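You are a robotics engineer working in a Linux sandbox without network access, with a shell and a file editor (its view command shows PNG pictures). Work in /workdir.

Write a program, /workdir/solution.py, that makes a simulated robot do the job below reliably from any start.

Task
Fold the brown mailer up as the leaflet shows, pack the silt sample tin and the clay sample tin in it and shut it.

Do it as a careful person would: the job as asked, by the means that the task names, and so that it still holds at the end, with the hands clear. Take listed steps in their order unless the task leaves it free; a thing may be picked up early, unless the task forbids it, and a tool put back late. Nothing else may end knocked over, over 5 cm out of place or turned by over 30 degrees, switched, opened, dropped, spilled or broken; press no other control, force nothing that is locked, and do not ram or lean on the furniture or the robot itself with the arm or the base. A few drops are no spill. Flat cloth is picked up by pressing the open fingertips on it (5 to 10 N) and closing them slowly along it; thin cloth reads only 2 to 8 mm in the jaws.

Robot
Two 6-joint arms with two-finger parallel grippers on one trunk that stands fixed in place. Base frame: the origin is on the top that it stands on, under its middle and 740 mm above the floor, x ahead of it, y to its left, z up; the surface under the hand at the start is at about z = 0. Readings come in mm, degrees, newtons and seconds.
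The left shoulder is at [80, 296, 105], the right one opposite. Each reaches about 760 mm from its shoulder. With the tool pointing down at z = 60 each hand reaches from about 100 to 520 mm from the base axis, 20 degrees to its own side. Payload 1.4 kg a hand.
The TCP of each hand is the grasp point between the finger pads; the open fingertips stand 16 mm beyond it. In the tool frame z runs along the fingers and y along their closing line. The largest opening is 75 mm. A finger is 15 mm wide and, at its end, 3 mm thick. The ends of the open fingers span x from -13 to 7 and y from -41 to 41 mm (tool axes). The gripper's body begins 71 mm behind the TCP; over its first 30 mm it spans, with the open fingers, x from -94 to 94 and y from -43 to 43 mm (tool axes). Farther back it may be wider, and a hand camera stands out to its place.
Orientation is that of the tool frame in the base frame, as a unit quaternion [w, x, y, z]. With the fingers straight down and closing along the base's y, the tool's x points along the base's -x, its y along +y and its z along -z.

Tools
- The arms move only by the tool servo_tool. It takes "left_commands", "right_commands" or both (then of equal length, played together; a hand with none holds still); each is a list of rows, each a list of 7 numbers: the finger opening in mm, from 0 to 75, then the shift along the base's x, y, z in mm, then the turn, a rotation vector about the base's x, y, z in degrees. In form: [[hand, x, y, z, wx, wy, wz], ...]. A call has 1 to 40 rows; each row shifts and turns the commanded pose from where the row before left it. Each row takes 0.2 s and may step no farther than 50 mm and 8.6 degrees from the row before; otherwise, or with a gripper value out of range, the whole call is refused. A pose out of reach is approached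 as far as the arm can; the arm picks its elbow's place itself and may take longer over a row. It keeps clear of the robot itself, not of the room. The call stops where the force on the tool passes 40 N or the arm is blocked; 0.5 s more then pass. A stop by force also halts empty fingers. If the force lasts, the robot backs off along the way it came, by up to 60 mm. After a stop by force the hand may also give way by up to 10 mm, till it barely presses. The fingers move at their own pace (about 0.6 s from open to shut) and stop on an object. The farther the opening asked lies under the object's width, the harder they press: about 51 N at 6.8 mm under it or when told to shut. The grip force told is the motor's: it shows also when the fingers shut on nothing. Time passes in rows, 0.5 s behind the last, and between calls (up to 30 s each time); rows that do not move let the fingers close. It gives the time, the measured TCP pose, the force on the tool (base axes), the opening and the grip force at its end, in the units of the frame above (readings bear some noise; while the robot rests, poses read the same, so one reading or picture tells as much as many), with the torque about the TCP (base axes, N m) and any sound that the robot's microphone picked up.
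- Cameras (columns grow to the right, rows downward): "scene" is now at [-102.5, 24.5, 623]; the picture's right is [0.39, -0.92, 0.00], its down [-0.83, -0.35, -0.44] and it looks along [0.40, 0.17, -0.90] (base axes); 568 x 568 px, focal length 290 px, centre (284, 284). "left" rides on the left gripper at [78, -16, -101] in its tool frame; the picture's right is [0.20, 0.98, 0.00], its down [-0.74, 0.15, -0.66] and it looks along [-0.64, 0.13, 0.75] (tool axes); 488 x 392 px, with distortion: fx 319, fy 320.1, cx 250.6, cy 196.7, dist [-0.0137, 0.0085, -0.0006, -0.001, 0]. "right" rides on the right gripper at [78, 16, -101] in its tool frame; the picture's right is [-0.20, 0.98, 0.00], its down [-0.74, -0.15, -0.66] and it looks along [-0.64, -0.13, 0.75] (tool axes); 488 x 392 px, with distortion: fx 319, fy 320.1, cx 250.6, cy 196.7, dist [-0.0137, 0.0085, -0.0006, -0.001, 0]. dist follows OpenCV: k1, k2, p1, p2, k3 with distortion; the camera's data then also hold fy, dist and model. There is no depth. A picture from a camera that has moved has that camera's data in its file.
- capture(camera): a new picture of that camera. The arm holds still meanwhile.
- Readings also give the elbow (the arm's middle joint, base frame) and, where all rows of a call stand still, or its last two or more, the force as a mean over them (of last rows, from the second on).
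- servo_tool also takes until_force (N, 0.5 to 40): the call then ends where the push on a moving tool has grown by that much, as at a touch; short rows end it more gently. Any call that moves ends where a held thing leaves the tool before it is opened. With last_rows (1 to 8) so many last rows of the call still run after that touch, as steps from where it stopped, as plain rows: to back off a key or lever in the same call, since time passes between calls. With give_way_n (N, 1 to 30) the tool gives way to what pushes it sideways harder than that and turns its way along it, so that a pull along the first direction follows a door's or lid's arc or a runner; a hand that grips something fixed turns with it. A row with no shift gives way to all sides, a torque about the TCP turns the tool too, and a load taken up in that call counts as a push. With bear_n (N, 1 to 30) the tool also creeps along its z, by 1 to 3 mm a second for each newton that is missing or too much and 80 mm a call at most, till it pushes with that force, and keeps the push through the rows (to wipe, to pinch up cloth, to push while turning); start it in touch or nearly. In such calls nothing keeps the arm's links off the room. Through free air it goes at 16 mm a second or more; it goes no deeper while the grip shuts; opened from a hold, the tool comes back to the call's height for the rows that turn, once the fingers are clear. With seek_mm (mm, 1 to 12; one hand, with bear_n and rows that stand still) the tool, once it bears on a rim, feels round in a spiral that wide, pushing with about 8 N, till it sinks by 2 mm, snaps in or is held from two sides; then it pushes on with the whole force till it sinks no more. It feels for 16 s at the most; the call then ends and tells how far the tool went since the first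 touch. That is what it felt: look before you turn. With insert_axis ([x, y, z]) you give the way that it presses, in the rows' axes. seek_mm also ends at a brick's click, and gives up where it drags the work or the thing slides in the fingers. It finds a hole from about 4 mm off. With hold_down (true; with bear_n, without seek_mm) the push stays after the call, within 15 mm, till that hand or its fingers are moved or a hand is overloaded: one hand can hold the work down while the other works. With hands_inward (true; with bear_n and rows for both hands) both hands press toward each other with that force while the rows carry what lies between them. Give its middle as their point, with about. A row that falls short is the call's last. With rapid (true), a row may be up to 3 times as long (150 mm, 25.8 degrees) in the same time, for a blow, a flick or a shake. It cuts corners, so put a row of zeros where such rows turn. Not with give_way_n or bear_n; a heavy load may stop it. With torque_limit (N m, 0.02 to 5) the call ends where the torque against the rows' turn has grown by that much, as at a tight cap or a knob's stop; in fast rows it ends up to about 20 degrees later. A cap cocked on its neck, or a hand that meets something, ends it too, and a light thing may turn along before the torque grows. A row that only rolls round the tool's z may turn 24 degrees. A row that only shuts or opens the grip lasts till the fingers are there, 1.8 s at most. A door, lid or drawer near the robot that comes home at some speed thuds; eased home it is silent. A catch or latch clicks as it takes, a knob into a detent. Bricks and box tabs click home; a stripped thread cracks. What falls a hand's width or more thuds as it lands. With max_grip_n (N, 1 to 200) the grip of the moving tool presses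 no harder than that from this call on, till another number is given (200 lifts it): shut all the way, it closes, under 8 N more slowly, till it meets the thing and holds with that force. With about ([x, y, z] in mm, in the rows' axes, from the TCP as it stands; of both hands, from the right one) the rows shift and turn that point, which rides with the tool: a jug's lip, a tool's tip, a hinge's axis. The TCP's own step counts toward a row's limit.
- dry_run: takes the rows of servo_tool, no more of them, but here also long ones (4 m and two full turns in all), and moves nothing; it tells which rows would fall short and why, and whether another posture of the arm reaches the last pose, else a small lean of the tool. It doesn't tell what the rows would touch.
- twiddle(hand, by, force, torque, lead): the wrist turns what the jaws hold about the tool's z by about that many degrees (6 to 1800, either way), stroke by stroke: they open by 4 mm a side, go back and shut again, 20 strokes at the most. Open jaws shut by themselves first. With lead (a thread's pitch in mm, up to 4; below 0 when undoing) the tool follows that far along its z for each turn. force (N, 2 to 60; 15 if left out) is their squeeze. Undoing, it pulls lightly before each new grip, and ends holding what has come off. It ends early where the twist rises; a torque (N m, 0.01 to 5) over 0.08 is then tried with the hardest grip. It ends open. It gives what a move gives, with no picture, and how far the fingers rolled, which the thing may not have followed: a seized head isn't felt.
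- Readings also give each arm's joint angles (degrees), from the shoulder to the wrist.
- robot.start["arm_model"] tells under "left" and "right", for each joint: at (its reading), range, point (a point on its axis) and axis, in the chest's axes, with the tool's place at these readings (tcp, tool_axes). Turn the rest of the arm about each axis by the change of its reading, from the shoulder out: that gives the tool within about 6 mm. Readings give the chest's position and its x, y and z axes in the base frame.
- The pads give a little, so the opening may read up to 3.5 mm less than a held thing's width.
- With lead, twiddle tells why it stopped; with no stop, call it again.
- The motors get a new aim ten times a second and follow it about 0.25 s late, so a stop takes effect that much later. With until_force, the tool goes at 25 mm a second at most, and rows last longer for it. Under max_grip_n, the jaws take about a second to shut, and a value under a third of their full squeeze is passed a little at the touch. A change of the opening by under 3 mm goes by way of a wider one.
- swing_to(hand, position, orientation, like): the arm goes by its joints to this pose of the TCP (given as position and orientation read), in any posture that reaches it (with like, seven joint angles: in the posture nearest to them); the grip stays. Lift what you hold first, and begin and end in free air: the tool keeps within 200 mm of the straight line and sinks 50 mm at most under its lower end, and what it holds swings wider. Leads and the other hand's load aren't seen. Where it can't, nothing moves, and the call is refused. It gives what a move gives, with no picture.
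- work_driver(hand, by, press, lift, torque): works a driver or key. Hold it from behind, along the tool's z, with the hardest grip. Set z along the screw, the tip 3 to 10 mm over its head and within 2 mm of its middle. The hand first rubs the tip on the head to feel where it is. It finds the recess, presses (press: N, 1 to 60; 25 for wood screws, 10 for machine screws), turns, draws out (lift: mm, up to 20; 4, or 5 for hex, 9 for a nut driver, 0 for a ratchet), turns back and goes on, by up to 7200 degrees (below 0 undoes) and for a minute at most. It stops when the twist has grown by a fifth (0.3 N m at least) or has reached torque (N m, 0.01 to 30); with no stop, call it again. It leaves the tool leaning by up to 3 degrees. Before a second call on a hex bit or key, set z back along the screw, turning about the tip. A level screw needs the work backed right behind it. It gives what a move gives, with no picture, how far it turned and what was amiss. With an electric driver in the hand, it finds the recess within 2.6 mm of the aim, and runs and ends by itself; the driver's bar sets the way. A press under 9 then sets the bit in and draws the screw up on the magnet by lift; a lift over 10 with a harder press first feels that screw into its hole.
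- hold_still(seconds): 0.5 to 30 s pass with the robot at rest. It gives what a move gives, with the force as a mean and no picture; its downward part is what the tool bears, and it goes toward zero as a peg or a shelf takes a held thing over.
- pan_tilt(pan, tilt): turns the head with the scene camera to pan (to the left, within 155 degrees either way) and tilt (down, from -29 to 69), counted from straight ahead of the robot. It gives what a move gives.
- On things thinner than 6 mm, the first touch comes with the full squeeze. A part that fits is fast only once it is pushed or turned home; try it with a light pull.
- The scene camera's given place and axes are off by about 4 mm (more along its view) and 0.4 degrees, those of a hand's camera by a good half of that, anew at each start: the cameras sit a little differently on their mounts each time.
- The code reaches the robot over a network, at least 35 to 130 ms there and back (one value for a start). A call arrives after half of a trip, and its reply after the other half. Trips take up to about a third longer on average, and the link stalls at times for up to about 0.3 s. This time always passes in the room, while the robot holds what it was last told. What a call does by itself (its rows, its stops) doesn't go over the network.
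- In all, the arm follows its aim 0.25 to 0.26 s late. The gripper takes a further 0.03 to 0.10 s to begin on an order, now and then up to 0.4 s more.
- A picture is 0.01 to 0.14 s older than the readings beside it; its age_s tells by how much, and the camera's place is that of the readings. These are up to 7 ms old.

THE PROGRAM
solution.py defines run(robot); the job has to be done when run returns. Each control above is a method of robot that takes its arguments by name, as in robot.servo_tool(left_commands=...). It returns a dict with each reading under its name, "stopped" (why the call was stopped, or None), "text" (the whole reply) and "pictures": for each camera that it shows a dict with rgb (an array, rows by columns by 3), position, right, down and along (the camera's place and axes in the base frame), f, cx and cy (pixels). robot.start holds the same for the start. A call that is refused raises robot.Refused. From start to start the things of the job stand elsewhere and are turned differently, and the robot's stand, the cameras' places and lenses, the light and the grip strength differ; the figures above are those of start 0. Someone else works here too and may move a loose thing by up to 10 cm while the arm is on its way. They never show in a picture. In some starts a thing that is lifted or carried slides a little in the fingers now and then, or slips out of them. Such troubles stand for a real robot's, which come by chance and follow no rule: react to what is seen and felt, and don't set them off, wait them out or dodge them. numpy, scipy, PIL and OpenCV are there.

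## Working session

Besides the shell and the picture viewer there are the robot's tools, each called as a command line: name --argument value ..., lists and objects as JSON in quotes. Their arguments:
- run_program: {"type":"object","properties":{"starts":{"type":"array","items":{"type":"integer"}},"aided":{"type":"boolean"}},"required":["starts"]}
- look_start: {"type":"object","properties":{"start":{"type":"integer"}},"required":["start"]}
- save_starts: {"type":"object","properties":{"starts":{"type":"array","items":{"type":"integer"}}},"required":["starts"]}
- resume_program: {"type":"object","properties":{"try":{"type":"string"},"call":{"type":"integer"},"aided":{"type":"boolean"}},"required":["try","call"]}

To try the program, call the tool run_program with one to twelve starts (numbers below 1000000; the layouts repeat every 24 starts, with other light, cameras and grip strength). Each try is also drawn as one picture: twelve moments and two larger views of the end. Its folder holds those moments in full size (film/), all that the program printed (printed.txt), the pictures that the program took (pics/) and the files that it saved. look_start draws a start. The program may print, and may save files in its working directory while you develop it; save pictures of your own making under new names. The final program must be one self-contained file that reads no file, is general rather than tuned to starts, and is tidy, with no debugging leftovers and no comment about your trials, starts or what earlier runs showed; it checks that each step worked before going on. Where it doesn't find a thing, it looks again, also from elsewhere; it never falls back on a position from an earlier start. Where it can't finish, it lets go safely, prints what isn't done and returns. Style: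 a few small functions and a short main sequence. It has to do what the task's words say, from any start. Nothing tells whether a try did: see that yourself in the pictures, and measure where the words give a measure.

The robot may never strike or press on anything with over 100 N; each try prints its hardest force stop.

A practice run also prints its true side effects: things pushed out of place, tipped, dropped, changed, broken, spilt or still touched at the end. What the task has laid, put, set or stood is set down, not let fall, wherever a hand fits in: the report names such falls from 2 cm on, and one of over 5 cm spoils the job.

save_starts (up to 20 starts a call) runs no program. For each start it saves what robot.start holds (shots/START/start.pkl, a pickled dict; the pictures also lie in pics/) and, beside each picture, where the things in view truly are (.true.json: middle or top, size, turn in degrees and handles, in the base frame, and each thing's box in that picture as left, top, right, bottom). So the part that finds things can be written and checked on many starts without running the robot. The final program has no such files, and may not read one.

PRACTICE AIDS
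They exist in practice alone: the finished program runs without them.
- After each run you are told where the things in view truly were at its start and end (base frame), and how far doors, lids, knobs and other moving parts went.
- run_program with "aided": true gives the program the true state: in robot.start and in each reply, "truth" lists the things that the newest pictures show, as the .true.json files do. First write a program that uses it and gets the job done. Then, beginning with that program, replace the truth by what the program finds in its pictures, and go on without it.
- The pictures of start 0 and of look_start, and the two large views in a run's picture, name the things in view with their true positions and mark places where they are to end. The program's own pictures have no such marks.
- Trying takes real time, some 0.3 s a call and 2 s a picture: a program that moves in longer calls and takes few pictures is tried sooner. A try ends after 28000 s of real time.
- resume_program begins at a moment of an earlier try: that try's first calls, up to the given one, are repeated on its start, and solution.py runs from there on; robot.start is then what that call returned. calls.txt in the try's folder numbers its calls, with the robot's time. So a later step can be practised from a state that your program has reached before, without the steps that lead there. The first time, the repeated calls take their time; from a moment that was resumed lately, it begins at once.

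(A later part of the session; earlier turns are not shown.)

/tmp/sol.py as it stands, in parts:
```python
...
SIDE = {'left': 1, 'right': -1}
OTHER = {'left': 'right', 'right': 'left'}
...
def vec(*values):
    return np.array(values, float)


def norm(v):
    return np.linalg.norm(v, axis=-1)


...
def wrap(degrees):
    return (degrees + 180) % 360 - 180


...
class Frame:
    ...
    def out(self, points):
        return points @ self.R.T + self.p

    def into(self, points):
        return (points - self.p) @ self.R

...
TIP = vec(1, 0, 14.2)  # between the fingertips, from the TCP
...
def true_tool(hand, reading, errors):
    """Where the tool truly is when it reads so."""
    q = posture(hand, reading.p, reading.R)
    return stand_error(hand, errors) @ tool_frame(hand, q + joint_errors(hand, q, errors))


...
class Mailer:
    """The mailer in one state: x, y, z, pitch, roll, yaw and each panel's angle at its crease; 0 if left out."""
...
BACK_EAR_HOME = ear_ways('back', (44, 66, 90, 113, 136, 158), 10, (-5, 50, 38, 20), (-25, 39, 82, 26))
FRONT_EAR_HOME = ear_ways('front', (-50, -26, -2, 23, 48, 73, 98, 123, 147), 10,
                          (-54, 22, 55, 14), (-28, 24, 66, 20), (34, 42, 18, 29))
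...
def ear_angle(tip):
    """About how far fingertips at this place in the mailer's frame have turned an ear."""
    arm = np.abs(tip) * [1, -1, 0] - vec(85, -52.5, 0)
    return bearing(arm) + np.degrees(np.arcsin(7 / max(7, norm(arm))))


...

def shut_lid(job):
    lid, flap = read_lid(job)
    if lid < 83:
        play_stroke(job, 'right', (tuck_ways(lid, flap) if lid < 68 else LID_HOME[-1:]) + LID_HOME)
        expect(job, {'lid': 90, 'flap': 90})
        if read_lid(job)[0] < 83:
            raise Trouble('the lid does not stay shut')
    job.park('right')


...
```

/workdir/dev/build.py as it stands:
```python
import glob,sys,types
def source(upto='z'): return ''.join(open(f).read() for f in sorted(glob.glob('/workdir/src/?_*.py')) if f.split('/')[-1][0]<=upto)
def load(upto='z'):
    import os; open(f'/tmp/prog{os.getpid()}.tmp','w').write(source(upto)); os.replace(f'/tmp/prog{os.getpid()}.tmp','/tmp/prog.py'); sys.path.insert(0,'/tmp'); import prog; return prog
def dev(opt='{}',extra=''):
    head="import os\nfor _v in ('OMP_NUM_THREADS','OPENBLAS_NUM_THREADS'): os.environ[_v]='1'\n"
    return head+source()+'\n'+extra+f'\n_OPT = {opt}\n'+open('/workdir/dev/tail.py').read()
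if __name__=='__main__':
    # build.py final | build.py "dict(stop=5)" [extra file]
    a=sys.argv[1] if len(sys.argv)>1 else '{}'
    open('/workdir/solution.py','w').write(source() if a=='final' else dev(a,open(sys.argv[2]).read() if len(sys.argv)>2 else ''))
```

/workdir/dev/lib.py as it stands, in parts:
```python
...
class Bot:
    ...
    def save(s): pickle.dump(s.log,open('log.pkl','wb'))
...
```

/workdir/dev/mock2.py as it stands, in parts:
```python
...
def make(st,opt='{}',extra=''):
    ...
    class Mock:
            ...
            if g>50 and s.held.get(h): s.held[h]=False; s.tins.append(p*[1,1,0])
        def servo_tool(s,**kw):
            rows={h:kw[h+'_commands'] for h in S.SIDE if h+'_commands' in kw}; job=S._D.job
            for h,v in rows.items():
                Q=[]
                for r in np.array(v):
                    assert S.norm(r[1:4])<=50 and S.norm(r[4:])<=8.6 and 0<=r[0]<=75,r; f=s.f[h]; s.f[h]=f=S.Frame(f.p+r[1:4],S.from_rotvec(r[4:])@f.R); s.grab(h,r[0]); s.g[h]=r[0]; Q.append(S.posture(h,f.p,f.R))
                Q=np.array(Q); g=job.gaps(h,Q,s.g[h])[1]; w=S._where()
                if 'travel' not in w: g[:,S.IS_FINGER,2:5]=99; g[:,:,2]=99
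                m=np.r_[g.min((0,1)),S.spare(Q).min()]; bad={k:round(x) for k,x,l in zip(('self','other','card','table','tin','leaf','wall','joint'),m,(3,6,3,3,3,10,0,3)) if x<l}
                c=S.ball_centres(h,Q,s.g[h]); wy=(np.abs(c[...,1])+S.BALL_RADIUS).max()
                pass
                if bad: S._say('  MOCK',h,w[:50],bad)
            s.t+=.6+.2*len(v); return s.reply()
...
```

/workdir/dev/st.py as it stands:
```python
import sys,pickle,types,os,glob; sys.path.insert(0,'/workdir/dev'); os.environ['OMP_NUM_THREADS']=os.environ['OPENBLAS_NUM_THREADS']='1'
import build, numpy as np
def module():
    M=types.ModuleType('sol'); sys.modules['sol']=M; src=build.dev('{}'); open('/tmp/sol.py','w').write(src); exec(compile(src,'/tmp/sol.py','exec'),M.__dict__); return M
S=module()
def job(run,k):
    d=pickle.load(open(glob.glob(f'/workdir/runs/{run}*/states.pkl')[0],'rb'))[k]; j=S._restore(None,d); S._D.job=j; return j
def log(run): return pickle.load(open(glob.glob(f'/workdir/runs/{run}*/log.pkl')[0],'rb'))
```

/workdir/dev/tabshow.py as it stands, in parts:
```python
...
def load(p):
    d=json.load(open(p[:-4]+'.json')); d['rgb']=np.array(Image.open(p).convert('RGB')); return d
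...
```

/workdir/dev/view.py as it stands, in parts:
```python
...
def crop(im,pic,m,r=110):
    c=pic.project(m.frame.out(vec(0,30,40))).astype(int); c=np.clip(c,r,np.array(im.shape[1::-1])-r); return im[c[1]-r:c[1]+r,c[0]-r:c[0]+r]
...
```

View /workdir/runs/099_start156/film.png

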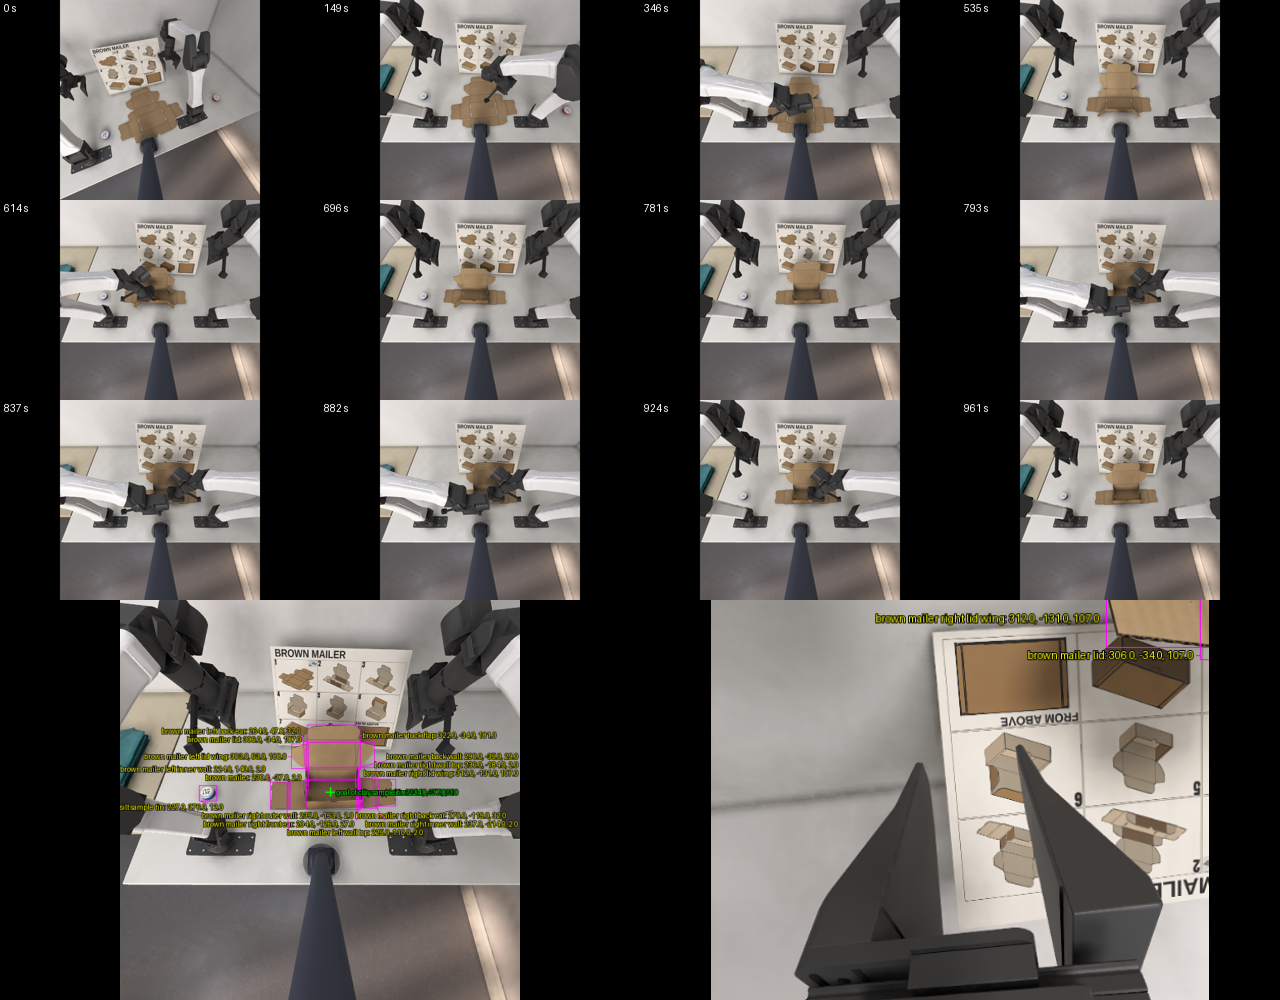

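```bash
cd /workdir/runs/099_start156; python3 -c "
from PIL import Image, ImageDraw
import glob
names=sorted(glob.glob('pics/*_scene.png'))[-36:]
W=Image.new('RGB',(6*320,6*240))
for i,n in enumerate(names):
    im=Image.open(n).crop((214,170,374,290)).resize((320,240),Image.LANCZOS); ImageDraw.Draw(im).text((3,3),n[5:8],fill='yellow'); W.paste(im,(i%6*320,i//6*240))
W.save('/tmp/m.png')"; tail -150 calls.txt | grep -v dry_run | tr '\n' ';' | sed 's/servo_tool/S/g; s/capture/C/g; s/ s / /g'
```

```text
387 634.6 hold_still;388 637.4 S;390 639.9 S;391 640.0 C;392 648.0 S;393 658.5 hold_still;394 661.1 S;395 661.2 C;397 663.6 S;398 663.7 C;399 670.7 S;400 670.7 C;402 672.2 S;403 672.2 C;404 675.6 S;405 677.9 S;406 683.5 hold_still;407 687.1 S;409 690.0 S;410 693.0 S;412 696.0 S;413 696.0 C;414 696.2 C;416 699.5 S;417 699.6 C;418 702.5 S;419 705.3 S;420 705.4 C;422 707.6 S;423 707.7 C;424 715.3 S;425 717.4 S;427 720.0 S;428 722.4 S;429 722.5 C;431 726.1 S;432 726.2 C;433 732.4 S;434 743.0 hold_still;435 745.7 S;437 748.3 S;438 748.3 C;439 756.5 S;440 767.1 hold_still;441 769.6 S;442 772.2 S;443 774.8 S;445 778.5 S;447 781.3 S;448 781.4 C;450 784.4 S;451 784.5 C;452 787.4 S;453 789.0 S;454 789.1 C;456 792.0 S;457 792.0 C;459 793.1 S;460 793.1 C;461 801.4 S;462 812.0 hold_still;463 814.6 S;464 817.2 S;465 819.8 S;467 823.7 S;469 826.6 S;470 826.7 C;472 829.5 S;473 829.6 C;474 832.5 S;475 834.1 S;476 834.2 C;478 837.1 S;479 837.2 C;481 838.2 S;482 838.3 C;483 846.5 S;484 857.0 hold_still;485 859.6 S;486 862.2 S;487 864.8 S;489 868.5 S;491 871.3 S;492 871.4 C;494 874.2 S;495 874.3 C;496 877.2 S;497 878.8 S;498 878.9 C;500 881.7 S;501 881.8 C;503 882.8 S;504 882.9 C;505 891.0 S;506 901.6 hold_still;507 904.2 S;508 906.8 S;509 909.4 S;511 913.1 S;513 916.0 S;514 916.1 C;516 919.1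 S;517 919.2 C;518 922.2 S;519 923.7 S;520 923.8 C;522 926.7 S;523 926.7 C;525 927.8 S;526 927.8 C;527 936.0 S;528 946.6 hold_still;529 949.1 S;530 951.7 S;531 954.3 S;533 958.0 S;535 960.8 S;536 960.9 C;
```

View /tmp/m.png

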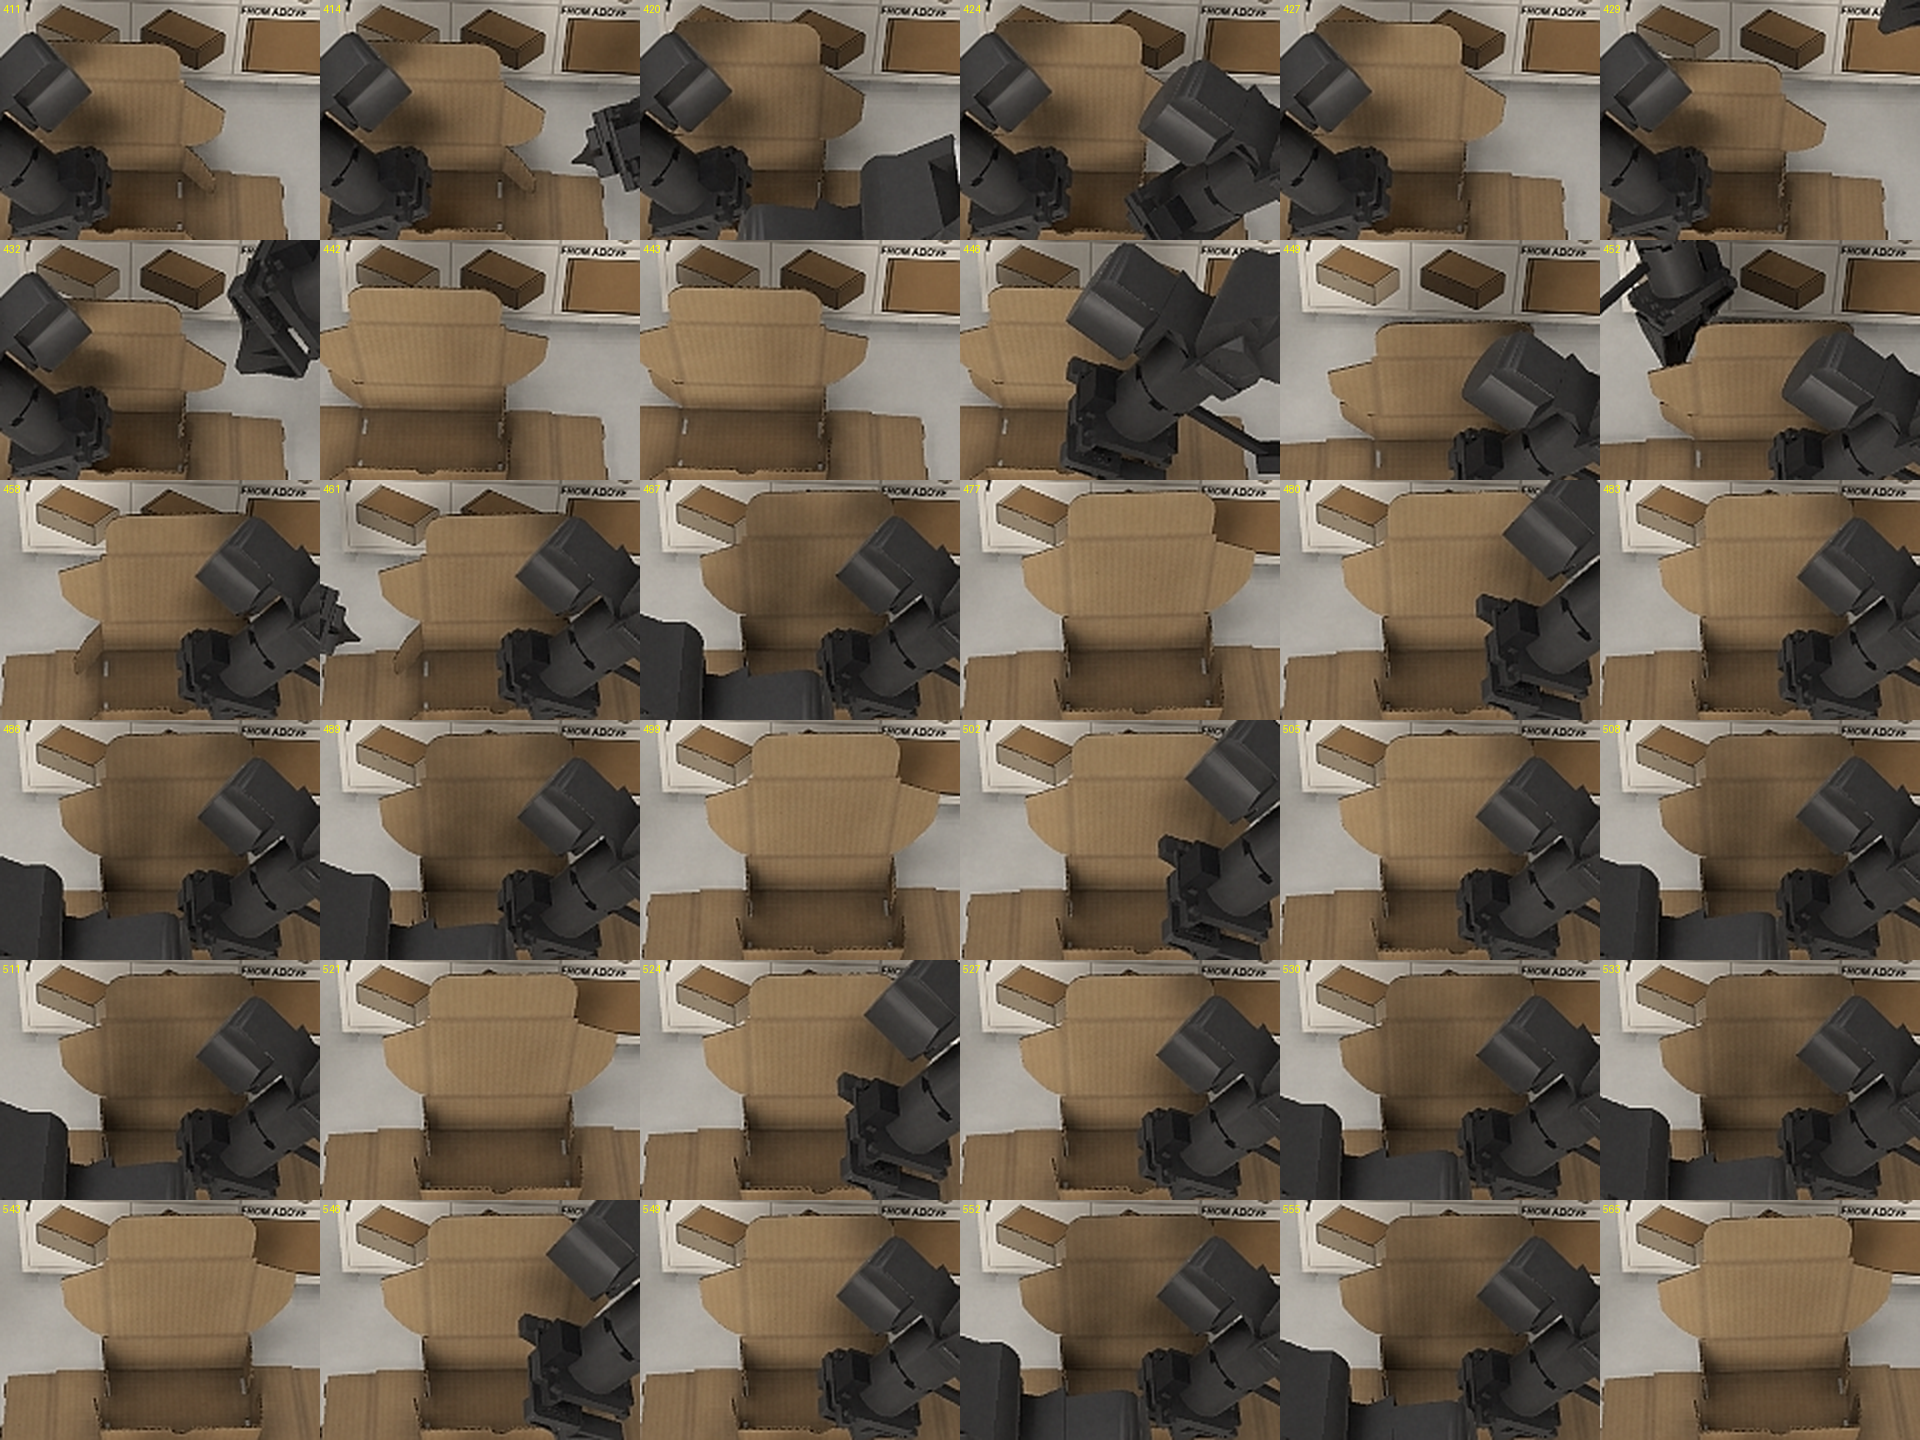

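```bash
cd /workdir/dev; cat tail.py | head -120; grep -n "ear" ../runs/095_start141/trace.txt | head -20; ls ../runs | grep -E "^09[0-7]" | tr '\n' ' '
```

```text
# ================================================================ development only
import pickle as _pk, time as _time, traceback as _tb, os as _os, sys as _sys
np.set_printoptions(precision=1, suppress=True, linewidth=220)
_NAMES = {'front wall': 'front', 'back wall': 'back', 'lid': 'lid', 'tuck flap': 'flap'}
for _h in SIDE:
    _NAMES.update({f'{_h} front ear': f'{_h} front ear', f'{_h} back ear': f'{_h} back ear', f'{_h} lid wing': f'{_h} wing',
                   f'{_h} outer wall': f'{_h} wall', f'{_h} wall top': f'{_h} rim', f'{_h} inner wall': f'{_h} lining'})
_SHORT = {n: (n[0] + ''.join(w[:1] if i < len(n.split()) - 2 else w[:2] for i, w in enumerate(n.split()[1:])) if ' ' in n else n) for n in _NAMES.values()}


class _D:
    n = 0; log = []; truth = {}; job = None; lines = []; states = {}; pics = 0


def _say(*a):
    _D.lines.append(' '.join(str(x) for x in (_D.n, *a)))


def _angles():
    t = _D.truth
    o = [f"{_SHORT[v]}={t[k]['now']:.0f}" for k, v in _NAMES.items() if k in t and abs(t[k]['now']) > 1.5]
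    m = t.get('brown mailer')
    return ' '.join(o) + (f" @{m['centre'][0]:.0f},{m['centre'][1]:.0f},{m['yaw']:.0f}" + (f" tilt{m['tilt']}" if m['tilt'] > 1 else '') if m else '')


def _where():
    return '<'.join(f.name for f in _tb.extract_stack()[::-1] if f.name[0] not in '_<' and f.name not in ('call', 'play', 'follow', 'run'))[:70]


def _note(name, r):
    t = r.get('truth', [])
    for x in t.get('things', []) if isinstance(t, dict) else t:
        _D.truth[x['name'].replace('brown mailer ', '')] = x
    j = _D.job
    _D.log.append(dict(n=_D.n, name=name, where=_where(), known=dict(_D.truth), stopped=r.get('stopped'),
                       cams={c: {a: b for a, b in p.items() if a != 'rgb'} for c, p in r.get('pictures', {}).items()},
                       state={k: v for k, v in j.rig.reading.items() if k[:4] in ('left', 'righ', 'cloc')},
                       sent={h: (f.p, f.R) for h, f in j.rig.sent.items()}, errors=dict(j.rig.errors),
                       mailer=j.mailer and dict(j.mailer.state), leaflet=j.leaflet and (j.leaflet.p, j.leaflet.R), tins=list(j.tins)))
    odd = [l[:170] for l in r.get('text', '').split('\n') if l and name in ('servo_tool', 'swing_to', 'hold_still') and not l.startswith(('left_', 'right_', 'clock', 'chest', 'head', 'left joints allow', 'right joints allow', 'stops so far'))]
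    if odd: _say('   !', _where(), odd)


_call = Rig.call
def _dcall(self, name, **kw):
    r = _call(self, name, **kw); _D.n += 1; _note(name, r); return r
Rig.call = _dcall


def _wrap(owner, name, after):
    f = getattr(owner, name) if isinstance(owner, type) else owner[name]
    def _g(*a, **k):
        r = f(*a, **k); after(r, *a, **k); return r
    setattr(owner, name, _g) if isinstance(owner, type) else owner.__setitem__(name, _g)


def _loc(h):
    j = _D.job; f = j.mailer.frame
    return f"{h[0]} {f.into(j.rig.here(h).tip)} F{j.rig.force(h) @ f.R} g{j.rig.opening(h)}"


def _looked(share, job, **k):
    m, t = job.mailer, _D.truth.get('brown mailer')
    e = f"err {vec(m['x'] - t['centre'][0], m['y'] - t['centre'][1], wrap(m['yaw'] - t['yaw']))}" if t else f"{vec(m['x'], m['y'], m['yaw'])}"
    _say('  look', f'{share:.2f}', e, f"back {m['back']:.0f}" if m['back'] else '', {n: m[n] for n in k if n != 'back'} or '', _where()[:40])
_wrap(Job, 'look', _looked)
_wrap(Job, 'stroke', lambda r, job, h, *a, **k: _say(' stroke', _where()[:30], _loc(h), _angles()))
_wrap(Rig, 'land', lambda r, rig, h, w: _say('  land', h[0], r))
_wrap(Rig, 'first_blocked', lambda r, rig, h, rows: r is None or _say('  blocked', h, r, 'goal', posture(h, rows[-1][0].p, rows[-1][0].R), _where()[:50]))
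_wrap(Job, 'route', lambda r, job, h, goal, *a: r is not None or _say('  no route', h, job.rig.q(h), 'goal', goal, _where()[:50]))
_wrap(globals(), 'push_ear', lambda r, job, h, a, b: _say(' ear', _angles()))
_wrap(globals(), 'read_lid', lambda r, job: _say(' read_lid', vec(*r), _angles()))
_wrap(globals(), 'ready_side', lambda r, job, h: _say(' side', [job.mailer[f'{h} {k}'] for k in ('wall', 'rim', 'lining')], _angles()))
_wrap(Rig, 'pin', lambda r, rig, h, w: _say('  pin', _loc(h)))
_wrap(globals(), 'push_blank', lambda r, job, p: _say(' push', r, p, PUSH_PATH[p, 0, :2], f'len {norm(PUSH_PATH[p, -1] - PUSH_PATH[p, 1]):.0f} turn {PUSH_TURN[p, -1]:.0f}', _angles()))
_wrap(globals(), 'find_tins', lambda r, pic: _say('  tins', *r, 'true', [_D.truth.get(c + ' sample tin', {}).get('centre') for c in ('silt', 'clay')], _where()[:30]))
_wrap(globals(), 'find_leaflet', lambda r, *a: _say('  leaflet', r and (r.out(vec(0, 96, 0)), round(bearing(r.R[:, 0]))), 'true', [_D.truth.get('mailer leaflet', {}).get(k) for k in ('centre', 'yaw', 'tilt')]))
_wrap(globals(), 'pick_up', lambda r, job, h, w: _say(' pick_up', h, w[-1].tip, r, job.rig.opening(h)))
_wrap(globals(), 'calibrate', lambda r, s, l, t: _say(' calibrate', len(s), 'touch', [(h[0], round(true_tool(h, f, r[0][h]).out(TIP)[2] - z)) for h, f, z in t], *[(h, r[0][h]) for h in r[0]]))
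if _OPT.get('trace'):
    _follow = Rig.follow
    def _dfollow(self, hand, ways, **k):
        if len(ways) < 4 or k or not _OPT['trace'](_D.job, _where()): return _follow(self, hand, ways, **k)
        for w in ways:
            _follow(self, hand, [w]); _OPT.get('snap') and self.call('capture', camera=_OPT['snap']); _say('    way', _D.job.mailer.frame.into(w.tip), _loc(hand), _angles())
        return True
    Rig.follow = _dfollow


def _dump(job):
    r = job.rig
    return dict(n=_D.n, truth=dict(_D.truth), errors=r.errors, sent={h: (f.p, f.R) for h, f in r.sent.items()}, gap=dict(r.gap), astray=set(r.astray),
                lenses={h: (p.K, p.clear.shape) for h, p in r.lenses.items()}, mounts={h: (f.p, f.R) for h, f in r.mounts.items()},
                mailer=job.mailer and dict(job.mailer.state), leaflet=job.leaflet and (job.leaflet.p, job.leaflet.R), table=None if job.table is None else job.table.astype(np.int16),
                tins=list(job.tins), span=dict(job.span), home=job.leaflet_home and (job.leaflet_home.p, job.leaflet_home.R), reading={k: v for k, v in r.reading.items() if k[:4] in ('left', 'righ', 'cloc')},
                sightings=[(s.camera, s.picture.K, (s.camera_read.p, s.camera_read.R), s.tool_read and (s.tool_read.p, s.tool_read.R), vars(s.edges), s.lie) for s in job.sightings],
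                lies=[dict(m.state) for m in job.lies], touches=[(h, f.p, f.R, z) for h, f, z in r.touches], more={k: v for k, v in vars(job).items() if isinstance(v, (int, float, tuple))})


def _lens(K, shape=(392, 488)):
    p = object.__new__(Picture); p.K = K; p.clear = np.ones(shape, np.float32); return p


def _restore(robot, d):
    job = object.__new__(Job); r = job.rig = object.__new__(Rig)
    r.robot, r.reading, r.errors, r.gap, r.astray, r.clicks = robot, d['reading'], d['errors'], d['gap'], d['astray'], 0
    r.sent = {h: Frame(*f) for h, f in d['sent'].items()}; r.mounts = {h: Frame(*f) for h, f in d['mounts'].items()}
    r.lenses = {h: _lens(*v) for h, v in d['lenses'].items()}
    job.mailer = d['mailer'] and Mailer(d['mailer']); job.leaflet = d['leaflet'] and Frame(*d['leaflet']); job.table, job.tins = d['table'], list(d['tins'].values() if isinstance(d['tins'], dict) else d['tins'])
    job.sightings = [Sighting(c, _lens(K), Frame(*a), b and Frame(*b), Edges(**e), l) for c, K, a, b, e, l in d['sightings']]
    r.touches = [(h, Frame(p, R), z) for h, p, R, z in d.get('touches', [])]; job.barred = []; job.refused = {h: [] for h in SIDE}; job.trail = dict.fromkeys(SIDE, PARK[None]); job.clicks_before = {}; job.span = d['span']; job.leaflet_home = d.get('home') and Frame(*d['home'])
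    job.lies = [Mailer(m) for m in d['lies']]; job.random = np.random.default_rng(1); vars(job).update(d['more'])
    _D.n, _D.truth = d['n'], d['truth']
    return job


def run(robot):
    first = 0
10:12 == 1 learning the arms
11:13   look 0.99 err [-1.7  0.5 -0.5]   learn_errors<persist
12:38   look 0.99 err [-1.6  0.6 -0.5]   learn_errors<persist
13:39   look 0.99 err [-1.6  0.6 -0.4]   learn_errors<persist
14:64   look 0.99 err [-1.6  0.7 -0.5]   learn_errors<persist
16:65   look 0.99 err [-3.5 -1.7 -0.6]   refit<learn_errors<persist
20:86   look 0.99 err [-4.3 -2.1 -0.6]   refit<learn_errors<persist
23:87   tins [124. -92.   0.] [ 404. -583.    0.] true [[126.0, -89.0, 12.0], [408.0, -582.0, 12.0]] note_tins<search_tins<clear_ta
26:97    ! set_down<move_aside<clear_table<persist ["stopped in row 5 (left hand): the force on the tool changed by as much as was asked; the commanded pose now lies on the row's line, as far along as the tool got"]
27:102   tins [210. 366.   0.] [ 404. -583.    0.] true [[214.0, 374.0, 12.0], [408.0, -582.0, 12.0]] note_tins<search_tins<clear_ta
65:196 == 5 learning the arms there
66:197   look 1.00 err [-2.9 -3.5 -0.4]   learn_errors<persist
67:222   look 1.00 err [-2.9 -3.5 -0.3]   learn_errors<persist
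68:223   look 1.00 err [-2.8 -3.4 -0.4]   learn_errors<persist
69:248   look 0.99 err [-2.8 -3.5 -0.4]   learn_errors<persist
71:249   look 1.00 err [-2.5 -3.  -0.4]   refit<learn_errors<persist
75:270   look 1.00 err [-2.4 -2.7 -0.4]   refit<learn_errors<persist
137:430 == 9 folding the right ears
138:433   look 0.89 err [-3.7 -3.7  0.4] back 97  approach<take_hold<fold_ears<persist
139:434  stroke take_hold<fold_ears<persist l [-42.3 -55.5  27.9] F[ 0.6  0.8 -3.1] g2.5 front=90 back=94 lfea=-28 lbea=-37 rfea=-26 rbea=-37 rwi=21 @157,10,-91
090_start88 091_start100 091_start101 091_start103 091_start104 091_start105 091_start109 091_start115 091_start117 091_start118 091_start97 091_start98 091_start99 092_start100 093_start100 094_start100 095_start120 095_start123 095_start125 095_start126 095_start128 095_start129 095_start131 095_start133 095_start136 095_start139 095_start141 095_start142 
```

```bash
cd /workdir/dev; cat > earlag.py <<'E'
import st,glob,pickle; S=st.S
from sol import *
for f in sorted(glob.glob('/workdir/runs/09[15]_*/log.pkl')):
    L=pickle.load(open(f,'rb')); o=[]
    for i,e in enumerate(L):
        if 'push_ear' in e['where'] and e['name']=='hold_still':
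            m=Mailer(e['mailer']); best=None
            for h in SIDE:
                s=e['state']; fr=Frame(vec(*s[h+'_position']),Rotation.from_quat(np.roll(s[h+'_orientation'],-1)).as_matrix())
                if s[h+'_finger_gap']<.8:
                    tip=m.frame.into(true_tool(h,fr,e['errors'][h]).out(TIP)); front=tip[1]<0
                    P=(FRONT_EAR_HOME if front else BACK_EAR_HOME)[0][-1].tip
                    nm=f"{h} {'front' if front else 'back'} ear"
                    after=next((x['known'][nm]['now'] for x in L[i+2:] if x['name']=='capture' and nm in x['known']),np.nan)
                    F=-vec(*s[h+'_wrist_force'])@m.frame.R
                    o.append(f"{h[0]}{'F' if front else 'B'} {wrap(ear_angle(P)-ear_angle(tip)):.0f} z{tip[2]:.0f} F{norm(F):.0f} ->{after:.0f}")
    print(f.split('/')[3],' | '.join(o))
E
python3 earlag.py
```

```text
091_start100 rB -14 z33 F1 ->95 | rF -2 z34 F1 ->89 | lB -8 z31 F2 ->89 | lF -3 z31 F1 ->-42
091_start101 rB -11 z36 F2 ->97 | rF -1 z35 F1 ->93 | lB -8 z31 F1 ->94 | lF -7 z31 F1 ->96
091_start103 rB 2 z32 F1 ->90 | rF 21 z21 F7 ->86 | rF 12 z22 F8 ->86 | rF 14 z23 F8 ->86 | rF -6 z30 F1 ->103 | lB -7 z34 F1 ->93 | lF 19 z22 F8 ->84 | lF -7 z32 F2 ->102
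091_start104 rB -6 z32 F2 ->95 | rF -5 z31 F1 ->93 | lB -5 z32 F2 ->92 | lF -9 z30 F2 ->96
091_start105 
091_start109 
091_start115 rB -6 z32 F0 ->94 | rF -8 z31 F2 ->99 | lB -10 z33 F3 ->94 | lF -3 z31 F1 ->-31
091_start117 rB -2 z33 F2 ->93 | rF -9 z31 F2 ->96 | lB -10 z31 F1 ->96 | lF -4 z30 F2 ->-32
091_start118 rB -6 z33 F2 ->96 | rF -8 z31 F2 ->98 | lB -9 z33 F1 ->94 | lF 1 z34 F1 ->-39
091_start97 rB -11 z33 F1 ->92 | rF -1 z35 F1 ->-38 | lB -11 z33 F2 ->92 | lF -4 z33 F1 ->92
091_start98 rB -10 z34 F1 ->95 | rF -1 z34 F1 ->100 | lB -5 z31 F3 ->91 | lF -6 z31 F1 ->95
091_start99 
095_start120 rB 2 z30 F1 ->90 | rF 5 z24 F6 ->86 | lB -6 z32 F2 ->91 | lF 3 z31 F2 ->94
095_start123 rB -5 z32 F2 ->92 | rF -4 z29 F1 ->93 | lB -7 z31 F2 ->92 | lF -5 z30 F3 ->97
095_start125 rB -11 z36 F2 ->94 | rF 3 z36 F1 ->-33 | lB -3 z32 F1 ->90 | lF -3 z30 F1 ->-33
095_start126 rB -6 z33 F1 ->94 | rF -10 z32 F1 ->101 | lB -5 z32 F2 ->91 | lF -3 z33 F1 ->96
095_start128 rB -5 z28 F1 ->94 | rF -4 z28 F2 ->96 | lB -7 z33 F2 ->95 | lF -6 z20 F8 ->83
095_start129 rB -3 z35 F3 ->86 | rF -3 z38 F1 ->-37 | lB -9 z31 F2 ->92 | lF -4 z31 F1 ->95
095_start131 rB -4 z34 F2 ->92 | rF -2 z33 F2 ->-38 | lB -6 z31 F2 ->93 | lF -5 z32 F1 ->-38
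095_start133 rB -7 z32 F2 ->95 | rF -6 z30 F1 ->-35 | lB -13 z34 F1 ->94 | lF -3 z32 F1 ->95
095_start136 rB -10 z26 F2 ->97 | rF 3 z26 F2 ->93 | lB -6 z31 F2 ->94 | lF -5 z29 F1 ->102
095_start139 
095_start141 rB 2 z31 F2 ->91 | rF -12 z28 F2 ->98 | lB -9 z31 F1 ->92 | lF -3 z30 F2 ->97
095_start142 rB -14 z30 F1 ->100 | rF 3 z30 F3 ->89 | lB -7 z32 F2 ->91 | lF -7 z32 F2 ->96
```

```bash
cd /workdir/dev; cat > earlag.py <<'E'
import st,glob,pickle; S=st.S
from sol import *
def tool(e,h):
    s=e['state']; fr=Frame(vec(*s[h+'_position']),Rotation.from_quat(np.roll(s[h+'_orientation'],-1)).as_matrix())
    return true_tool(h,fr,e['errors'][h])
for f in sorted(glob.glob('/workdir/runs/09[15]_*/log.pkl')):
    L=pickle.load(open(f,'rb'))
    for i,e in enumerate(L):
        if 'push_ear' in e['where'] and e['name']=='hold_still':
            m=Mailer(e['mailer']); s=e['state']
            for h in SIDE:
                if s[h+'_finger_gap']<.8:
                    tip=m.frame.into(tool(e,h).out(TIP)); front=tip[1]<0
                    if not front: continue
                    P=FRONT_EAR_HOME[0][-1].tip; k=e['known']; o=OTHER[h]
                    F=-vec(*s[h+'_wrist_force'])@m.frame.R
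                    b=L[i-2]; t=k['brown mailer']
                    y=(tool(b,o).R[:,1]@m.frame.R); y=y*np.sign(y[1])
                    print(f.split('/')[3],f"{h[0]} lag {wrap(ear_angle(P)-ear_angle(tip)):3.0f} z{tip[2]:.0f} F{F} wall {k['front wall']['now']:.0f} tilt {t['tilt']} holder",m.frame.into(tool(b,o).out(TIP)),m.frame.into(tool(e,o).out(TIP)),f'lean {np.degrees(y[2]):.1f}',-vec(*b['state'][o+'_wrist_force'])@m.frame.R,'err',vec(m['x']-t['centre'][0],m['y']-t['centre'][1]))
E
python3 earlag.py
```

```text
091_start100 r lag  -2 z34 F[-0.3  0.4  0.5] wall 90 tilt 0 holder [-45.1 -56.8  26. ] [-45.1 -56.7  26. ] lean -0.5 [  0.8  -0.4 -11.8] err [-4.3 -1.9]
091_start100 l lag  -3 z31 F[ 1.2  0.5 -0.2] wall 90 tilt 0 holder [ 42.5 -57.3  27.2] [ 42.5 -57.4  27.1] lean -0.2 [  0.3   0.4 -11.3] err [-5.4  1.5]
091_start101 r lag  -1 z35 F[0.1 0.3 0.5] wall 91 tilt 0 holder [-41.4 -54.4  25.9] [-41.2 -54.4  25.9] lean -0.9 [ -0.8   0.9 -15. ] err [-2.2  1.2]
091_start101 l lag  -7 z31 F[1.1 0.2 0.1] wall 90 tilt 0 holder [ 44.1 -53.9  30.9] [ 44.1 -53.9  30.8] lean -0.2 [ 0.9 -0.3 -9.5] err [-2.3  2.7]
091_start103 r lag  21 z21 F[-6.9 -1.2  1.7] wall 91 tilt 0 holder [-40.  -51.   27.9] [-41.2 -52.3  27.6] lean -0.3 [ -0.1   0.1 -12.9] err [-2.7  0.8]
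091_start103 r lag  12 z22 F[-7.5 -2.4  0.3] wall 91 tilt 0 holder [-40.8 -51.9  27.3] [-41.6 -52.8  27. ] lean -0.4 [  1.3  -0.1 -15.4] err [-2.6  1.1]
091_start103 r lag  14 z23 F[-7.7 -0.9  1.1] wall 90 tilt 0 holder [-39.4 -51.9  27.5] [-41.1 -52.6  27.2] lean -0.3 [  0.1  -1.5 -11.3] err [-2.6  1.4]
091_start103 r lag  -6 z30 F[-0.9  0.3 -0.4] wall 91 tilt 0 holder [-40.  -52.2  27.8] [-40.  -52.5  27.8] lean -0.5 [  2.5   0.8 -14.6] err [-2.4  2. ]
091_start103 l lag  19 z22 F[ 7.3 -1.3  3.6] wall 90 tilt 0 holder [ 44.2 -53.1  27. ] [ 45.  -54.   26.8] lean -0.7 [ -0.6  -0.3 -12. ] err [-3.1  1.1]
091_start103 l lag  -7 z32 F[1.6 0.9 0. ] wall 90 tilt 0 holder [ 45.6 -52.8  26.8] [ 45.5 -53.   26.8] lean -0.5 [ -1.1   0.5 -11.6] err [-3.5  1.8]
091_start104 r lag  -5 z31 F[-0.2 -0.5  0.6] wall 91 tilt 0 holder [-42.1 -52.7  26. ] [-42.2 -52.5  26. ] lean -0.5 [-2.2  1.  -7.8] err [-0.3  0.5]
091_start104 l lag  -9 z30 F[1.6 0.7 0.5] wall 91 tilt 0 holder [ 44.6 -56.9  25.7] [ 44.5 -57.1  25.8] lean -1.4 [ -0.5  -0.9 -14.3] err [0. 3.]
091_start115 r lag  -8 z31 F[-2.1  0.8  0.9] wall 90 tilt 0 holder [-40.8 -53.5  27.2] [-40.8 -53.6  27.2] lean 0.1 [ -1.1   0.2 -11.2] err [3.8 4. ]
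091_start115 l lag  -3 z31 F[-0.2  0.6 -1. ] wall 91 tilt 0 holder [ 41.8 -52.1  27.8] [ 41.7 -52.   27.8] lean -0.5 [  0.2   0.1 -11.9] err [3.4 4.2]
091_start117 r lag  -9 z31 F[-2.3 -0.4  0.4] wall 91 tilt 0 holder [-40.8 -54.3  26.2] [-40.7 -54.3  26.2] lean -0.7 [  0.2   0.7 -12. ] err [-2.7  1.6]
091_start117 l lag  -4 z30 F[ 2.   0.9 -0.8] wall 91 tilt 0 holder [ 43.1 -55.3  26.3] [ 43.  -55.2  26.3] lean -0.8 [  0.1   0.3 -12.4] err [-3.8  1.8]
091_start118 r lag  -8 z31 F[-0.  -2.2 -0.9] wall 90 tilt 0 holder [-46.  -55.6  26.4] [-46.  -55.6  26.4] lean -0.7 [  0.5  -0.4 -12. ] err [-5.  -0.7]
091_start118 l lag   1 z34 F[-0.6 -0.6 -0.5] wall 91 tilt 0 holder [ 41.2 -53.   26.6] [ 41.1 -53.   26.6] lean -1.0 [ -0.7   0.2 -11.7] err [-4.8  0.2]
091_start97 r lag  -1 z35 F[-0.4  0.5  0.6] wall 90 tilt 0 holder [-43.7 -54.2  29.1] [-43.6 -54.2  29.1] lean -0.3 [ -0.3   0.3 -14.8] err [-4.3 -5.2]
091_start97 l lag  -4 z33 F[0.4 0.7 0. ] wall 90 tilt 0 holder [ 44.5 -57.1  30.5] [ 44.5 -57.1  30.6] lean -0.5 [ -1.9   1.1 -13.8] err [-3.6 -3.3]
091_start98 r lag  -1 z34 F[-0.4 -0.  -0.9] wall 90 tilt 0 holder [-39.3 -51.8  27. ] [-39.1 -51.9  26.4] lean 0.1 [  0.7   0.2 -12.3] err [-1.5  3.2]
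091_start98 l lag  -6 z31 F[ 1.2  0.6 -0.2] wall 90 tilt 0 holder [ 45.9 -52.4  28. ] [ 45.8 -52.2  28.2] lean -0.2 [ -0.7  -0.1 -12.5] err [1.5 2.3]
095_start120 r lag   5 z24 F[-5.7 -1.6  1.8] wall 91 tilt 0 holder [-45.6 -53.6  27.5] [-46.7 -54.2  26.6] lean -1.4 [  0.6   1.  -14.6] err [-3.   1.7]
095_start120 l lag   3 z31 F[1.6 0.4 0. ] wall 91 tilt 0 holder [ 41.3 -53.8  25.8] [ 41.7 -53.8  25.1] lean -0.7 [ -0.   -0.6 -13.5] err [-4.   2.2]
095_start123 r lag  -4 z29 F[-1.   0.8  0.5] wall 90 tilt 0 holder [-41.5 -53.8  27.5] [-41.4 -53.8  27.4] lean -0.0 [ -1.    0.2 -12.9] err [-0.7  1.2]
095_start123 l lag  -5 z30 F[2.5 0.4 0.5] wall 90 tilt 0 holder [ 44.8 -54.4  26. ] [ 44.7 -54.3  26. ] lean -0.3 [  0.2   0.1 -12.2] err [-0.9  2.1]
095_start125 r lag   3 z36 F[-0.   0.4 -0.4] wall 91 tilt 0 holder [-41.5 -54.4  27.7] [-41.5 -54.3  27.7] lean -1.2 [ -0.3   0.1 -11.4] err [-2.3  0.6]
095_start125 l lag  -3 z30 F[ 0.5 -0.2  0.5] wall 90 tilt 0 holder [ 46.3 -56.4  31.1] [ 46.3 -56.3  31. ] lean -0.0 [  0.5  -0.1 -12.6] err [-0.   1.4]
095_start126 r lag -10 z32 F[-0.5  0.1  0.4] wall 90 tilt 0 holder [-41.9 -53.1  27.1] [-41.8 -53.3  27.3] lean -0.5 [  0.4   1.2 -12.5] err [-7.7 -2.2]
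095_start126 l lag  -3 z33 F[0.8 1.  0.2] wall 90 tilt 0 holder [ 41.  -52.   27.3] [ 40.9 -52.   27.3] lean 0.2 [  0.4   1.1 -13.1] err [-8.7 -1.8]
095_start128 r lag  -4 z28 F[-2.2  0.3  0.3] wall 90 tilt 0 holder [-41.8 -52.2  25.8] [-41.8 -52.3  25.8] lean 0.2 [ 0.8  0.1 -9.7] err [2.9 1.8]
095_start128 l lag  -6 z20 F[7.7 0.6 2.8] wall 90 tilt 0 holder [ 42.7 -55.   23.6] [ 44.3 -55.9  23.2] lean -1.1 [ -0.4  -0.7 -13.5] err [3.5 4. ]
095_start129 r lag  -3 z38 F[-1.   0.5  0.3] wall 90 tilt 0 holder [-42.3 -54.1  26.1] [-42.2 -54.3  26.1] lean -0.2 [ -1.6   0.1 -11.6] err [-5.5 -0.7]
095_start129 l lag  -4 z31 F[ 0.8  0.5 -0.3] wall 90 tilt 0 holder [ 46.3 -56.6  31.2] [ 46.3 -56.5  31.2] lean -0.3 [ -0.7  -0.4 -13.8] err [-5.6  0.1]
095_start131 r lag  -2 z33 F[-2.1 -0.6  0.6] wall 90 tilt 0 holder [-40.2 -53.   27.9] [-40.1 -53.1  27.9] lean -0.2 [ -0.8   0.1 -12.9] err [-8.5 -0.3]
095_start131 l lag  -5 z32 F[0.6 0.7 0.3] wall 90 tilt 0 holder [ 43.5 -52.8  29.2] [ 43.3 -52.8  29.1] lean 0.0 [  0.1   0.6 -14. ] err [-8.3 -0.7]
095_start133 r lag  -6 z30 F[-1.2 -0.1  0.3] wall 90 tilt 0 holder [-41.5 -52.8  28.9] [-41.5 -52.4  28.9] lean -0.1 [  0.5  -0.2 -13.1] err [ 3.9 -2.8]
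095_start133 l lag  -3 z32 F[0.9 0.1 0.1] wall 90 tilt 0 holder [ 40.8 -53.5  27.2] [ 40.7 -53.6  27.2] lean -0.5 [  0.8   0.4 -12.8] err [ 3.  -2.6]
095_start136 r lag   3 z26 F[-0.7  0.6  1.6] wall 91 tilt 0 holder [-42.8 -53.6  26.2] [-42.7 -53.7  26.2] lean -1.0 [ -0.6  -1.3 -12.5] err [-10.    2.5]
095_start136 l lag  -5 z29 F[ 0.5 -0.7  0.3] wall 91 tilt 0 holder [ 41.1 -54.3  21.4] [ 41.1 -54.4  21.5] lean -0.5 [ -0.4   0.6 -15.5] err [-9.9 -0.2]
095_start141 r lag -12 z28 F[-1.2 -1.1  1.1] wall 90 tilt 0 holder [-44.2 -53.   26. ] [-44.3 -53.7  25.9] lean -0.4 [  1.    0.1 -14.4] err [-1.5 -3.1]
095_start141 l lag  -3 z30 F[ 1.8  0.2 -0.3] wall 91 tilt 0 holder [ 42.9 -53.8  25. ] [ 42.8 -53.8  25. ] lean -0.5 [  0.    0.  -14.4] err [-2.9 -3.2]
095_start142 r lag   3 z30 F[-2.4  0.7  0.2] wall 90 tilt 0 holder [-44.3 -55.2  28.4] [-44.3 -55.3  28.4] lean -0.9 [  0.3   0.4 -12.4] err [-9.2  2.5]
095_start142 l lag  -7 z32 F[ 1.8  0.4 -0.5] wall 91 tilt 0 holder [ 44.  -54.8  25.1] [ 43.9 -54.6  25. ] lean -0.7 [ -2.6   0.8 -16.4] err [-8.4  3.8]
```

```bash
cd /workdir/dev; sed -n 120,200p tail.py; python3 - <<'E'
import st,glob,pickle; S=st.S
from sol import *
for f in sorted(glob.glob('/workdir/runs/09[15]_*/log.pkl')):
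    L=pickle.load(open(f,'rb')); k=L[-1]['known']
    s=pickle.load(open(f.replace('log','states'),'rb'))
    if 16 in s: print(f.split('/')[3],s[16]['n'],k['lid']['now'],k['tuck flap']['now'], [ (e['n'],round(e['known']['lid']['now']),round(e['known']['tuck flap']['now'])) for e in L if 'shut_lid' in e['where'] and 'read_lid' in e['where'].split('<')[:3] and e['name']=='capture'])
print(k['tuck flap'])
E
```

```text
    first = 0
    if _OPT.get('resume'):
        import glob as _glob
        found = [(abs(d['reading']['clock'] - robot.start['clock']) / 100 + sum(norm(np.subtract(d['reading'][h + '_position'], robot.start[h + '_position'])) for h in SIDE), k, f, d)
                 for name in _OPT['resume'].split() for f in _glob.glob(f'/workdir/runs/{name}*/states.pkl') for k, d in _pk.load(open(f, 'rb')).items()]
        off, first, f, d = min(found, key=lambda f: f[0]); print('resumed', f.split('/')[-2], first, round(off, 2)); job = _restore(robot, d)
    else:
        job = Job(robot)
    _D.job = job; _note('start', robot.start); steps = _OPT.get('steps', lambda s: s)(list(STEPS))
    try:
        for number, (name, step, *arguments) in list(enumerate(steps))[first:_OPT.get('stop')]:
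            _D.states[number] = _dump(job); t0 = _time.process_time()
            _say(f'== {number} {name}')
            def _logged(*a):
                try: step(*a)
                except Exception as e:
                    where = [f'{f.name}:{f.lineno}' for f in _tb.extract_tb(e.__traceback__)][1:]
                    _say('TROUBLE', repr(e), where, _angles()); print('trouble', number, _D.n, repr(e)[:120], [w for w in where if w[0] != '_'][:3], _angles()); raise
            persist(job, _logged, *arguments, **({'tries': _OPT['tries']} if 'tries' in _OPT else {}))
            _say(f"== done {number} clock {job.rig.reading['clock']:.0f} cpu {_time.process_time() - t0:.0f}", _angles())
        _D.states[number + 1] = _dump(job); print('ALL OK', job.rig.reading['clock'], _angles())
    except Exception as e:
        where = [f'{f.name}:{f.lineno}' for f in _tb.extract_tb(e.__traceback__)][1:]
        _say('FAILED', repr(e), where); print('FAILED', number, repr(e)[:200], where, _angles())
        if not _OPT.get('mock'): job.rig.call('capture', camera='scene')
    finally:
        open('trace.txt', 'w').write('\n'.join(_D.lines) + '\n'); _pk.dump(_D.log, open('log.pkl', 'wb')); _pk.dump(_D.states, open('states.pkl', 'wb'))
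091_start100 696 32.0 75.1 []
091_start101 711 90.8 88.7 []
091_start103 663 87.3 92.2 []
091_start104 799 91.0 88.6 []
091_start115 741 91.1 88.4 []
091_start117 648 53.6 28.4 []
091_start118 771 90.3 89.1 []
091_start97 677 90.5 89.1 []
091_start98 583 91.0 88.6 []
095_start125 731 91.1 88.4 [(735, -1, 66), (746, 91, 88)]
095_start126 589 91.0 88.6 [(593, -1, 66), (607, 91, 89)]
095_start128 680 90.3 89.3 [(684, -1, 66), (699, 90, 89)]
095_start129 708 90.5 89.1 [(712, -1, 66), (726, 90, 89)]
095_start133 683 90.1 89.5 [(687, -1, 66), (701, 90, 90)]
095_start136 612 90.2 89.4 [(616, -1, 65), (630, 90, 89)]
095_start141 672 89.7 89.9 [(676, -1, 66), (690, 90, 90)]
095_start142 680 86.0 93.4 [(684, -1, 66), (698, 90, 90)]
{'name': 'brown mailer tuck flap', 'centre': [95.0, -40.0, 37.0], 'handles': [[95.0, -40.0, 21.0]], 'moves': 'turns', 'axis': [-0.06, -1.0, 0.0], 'pivot': [94.0, -40.0, 61.0], 'now': 93.4, 'shut_open': [90.0, 0.0]}
```

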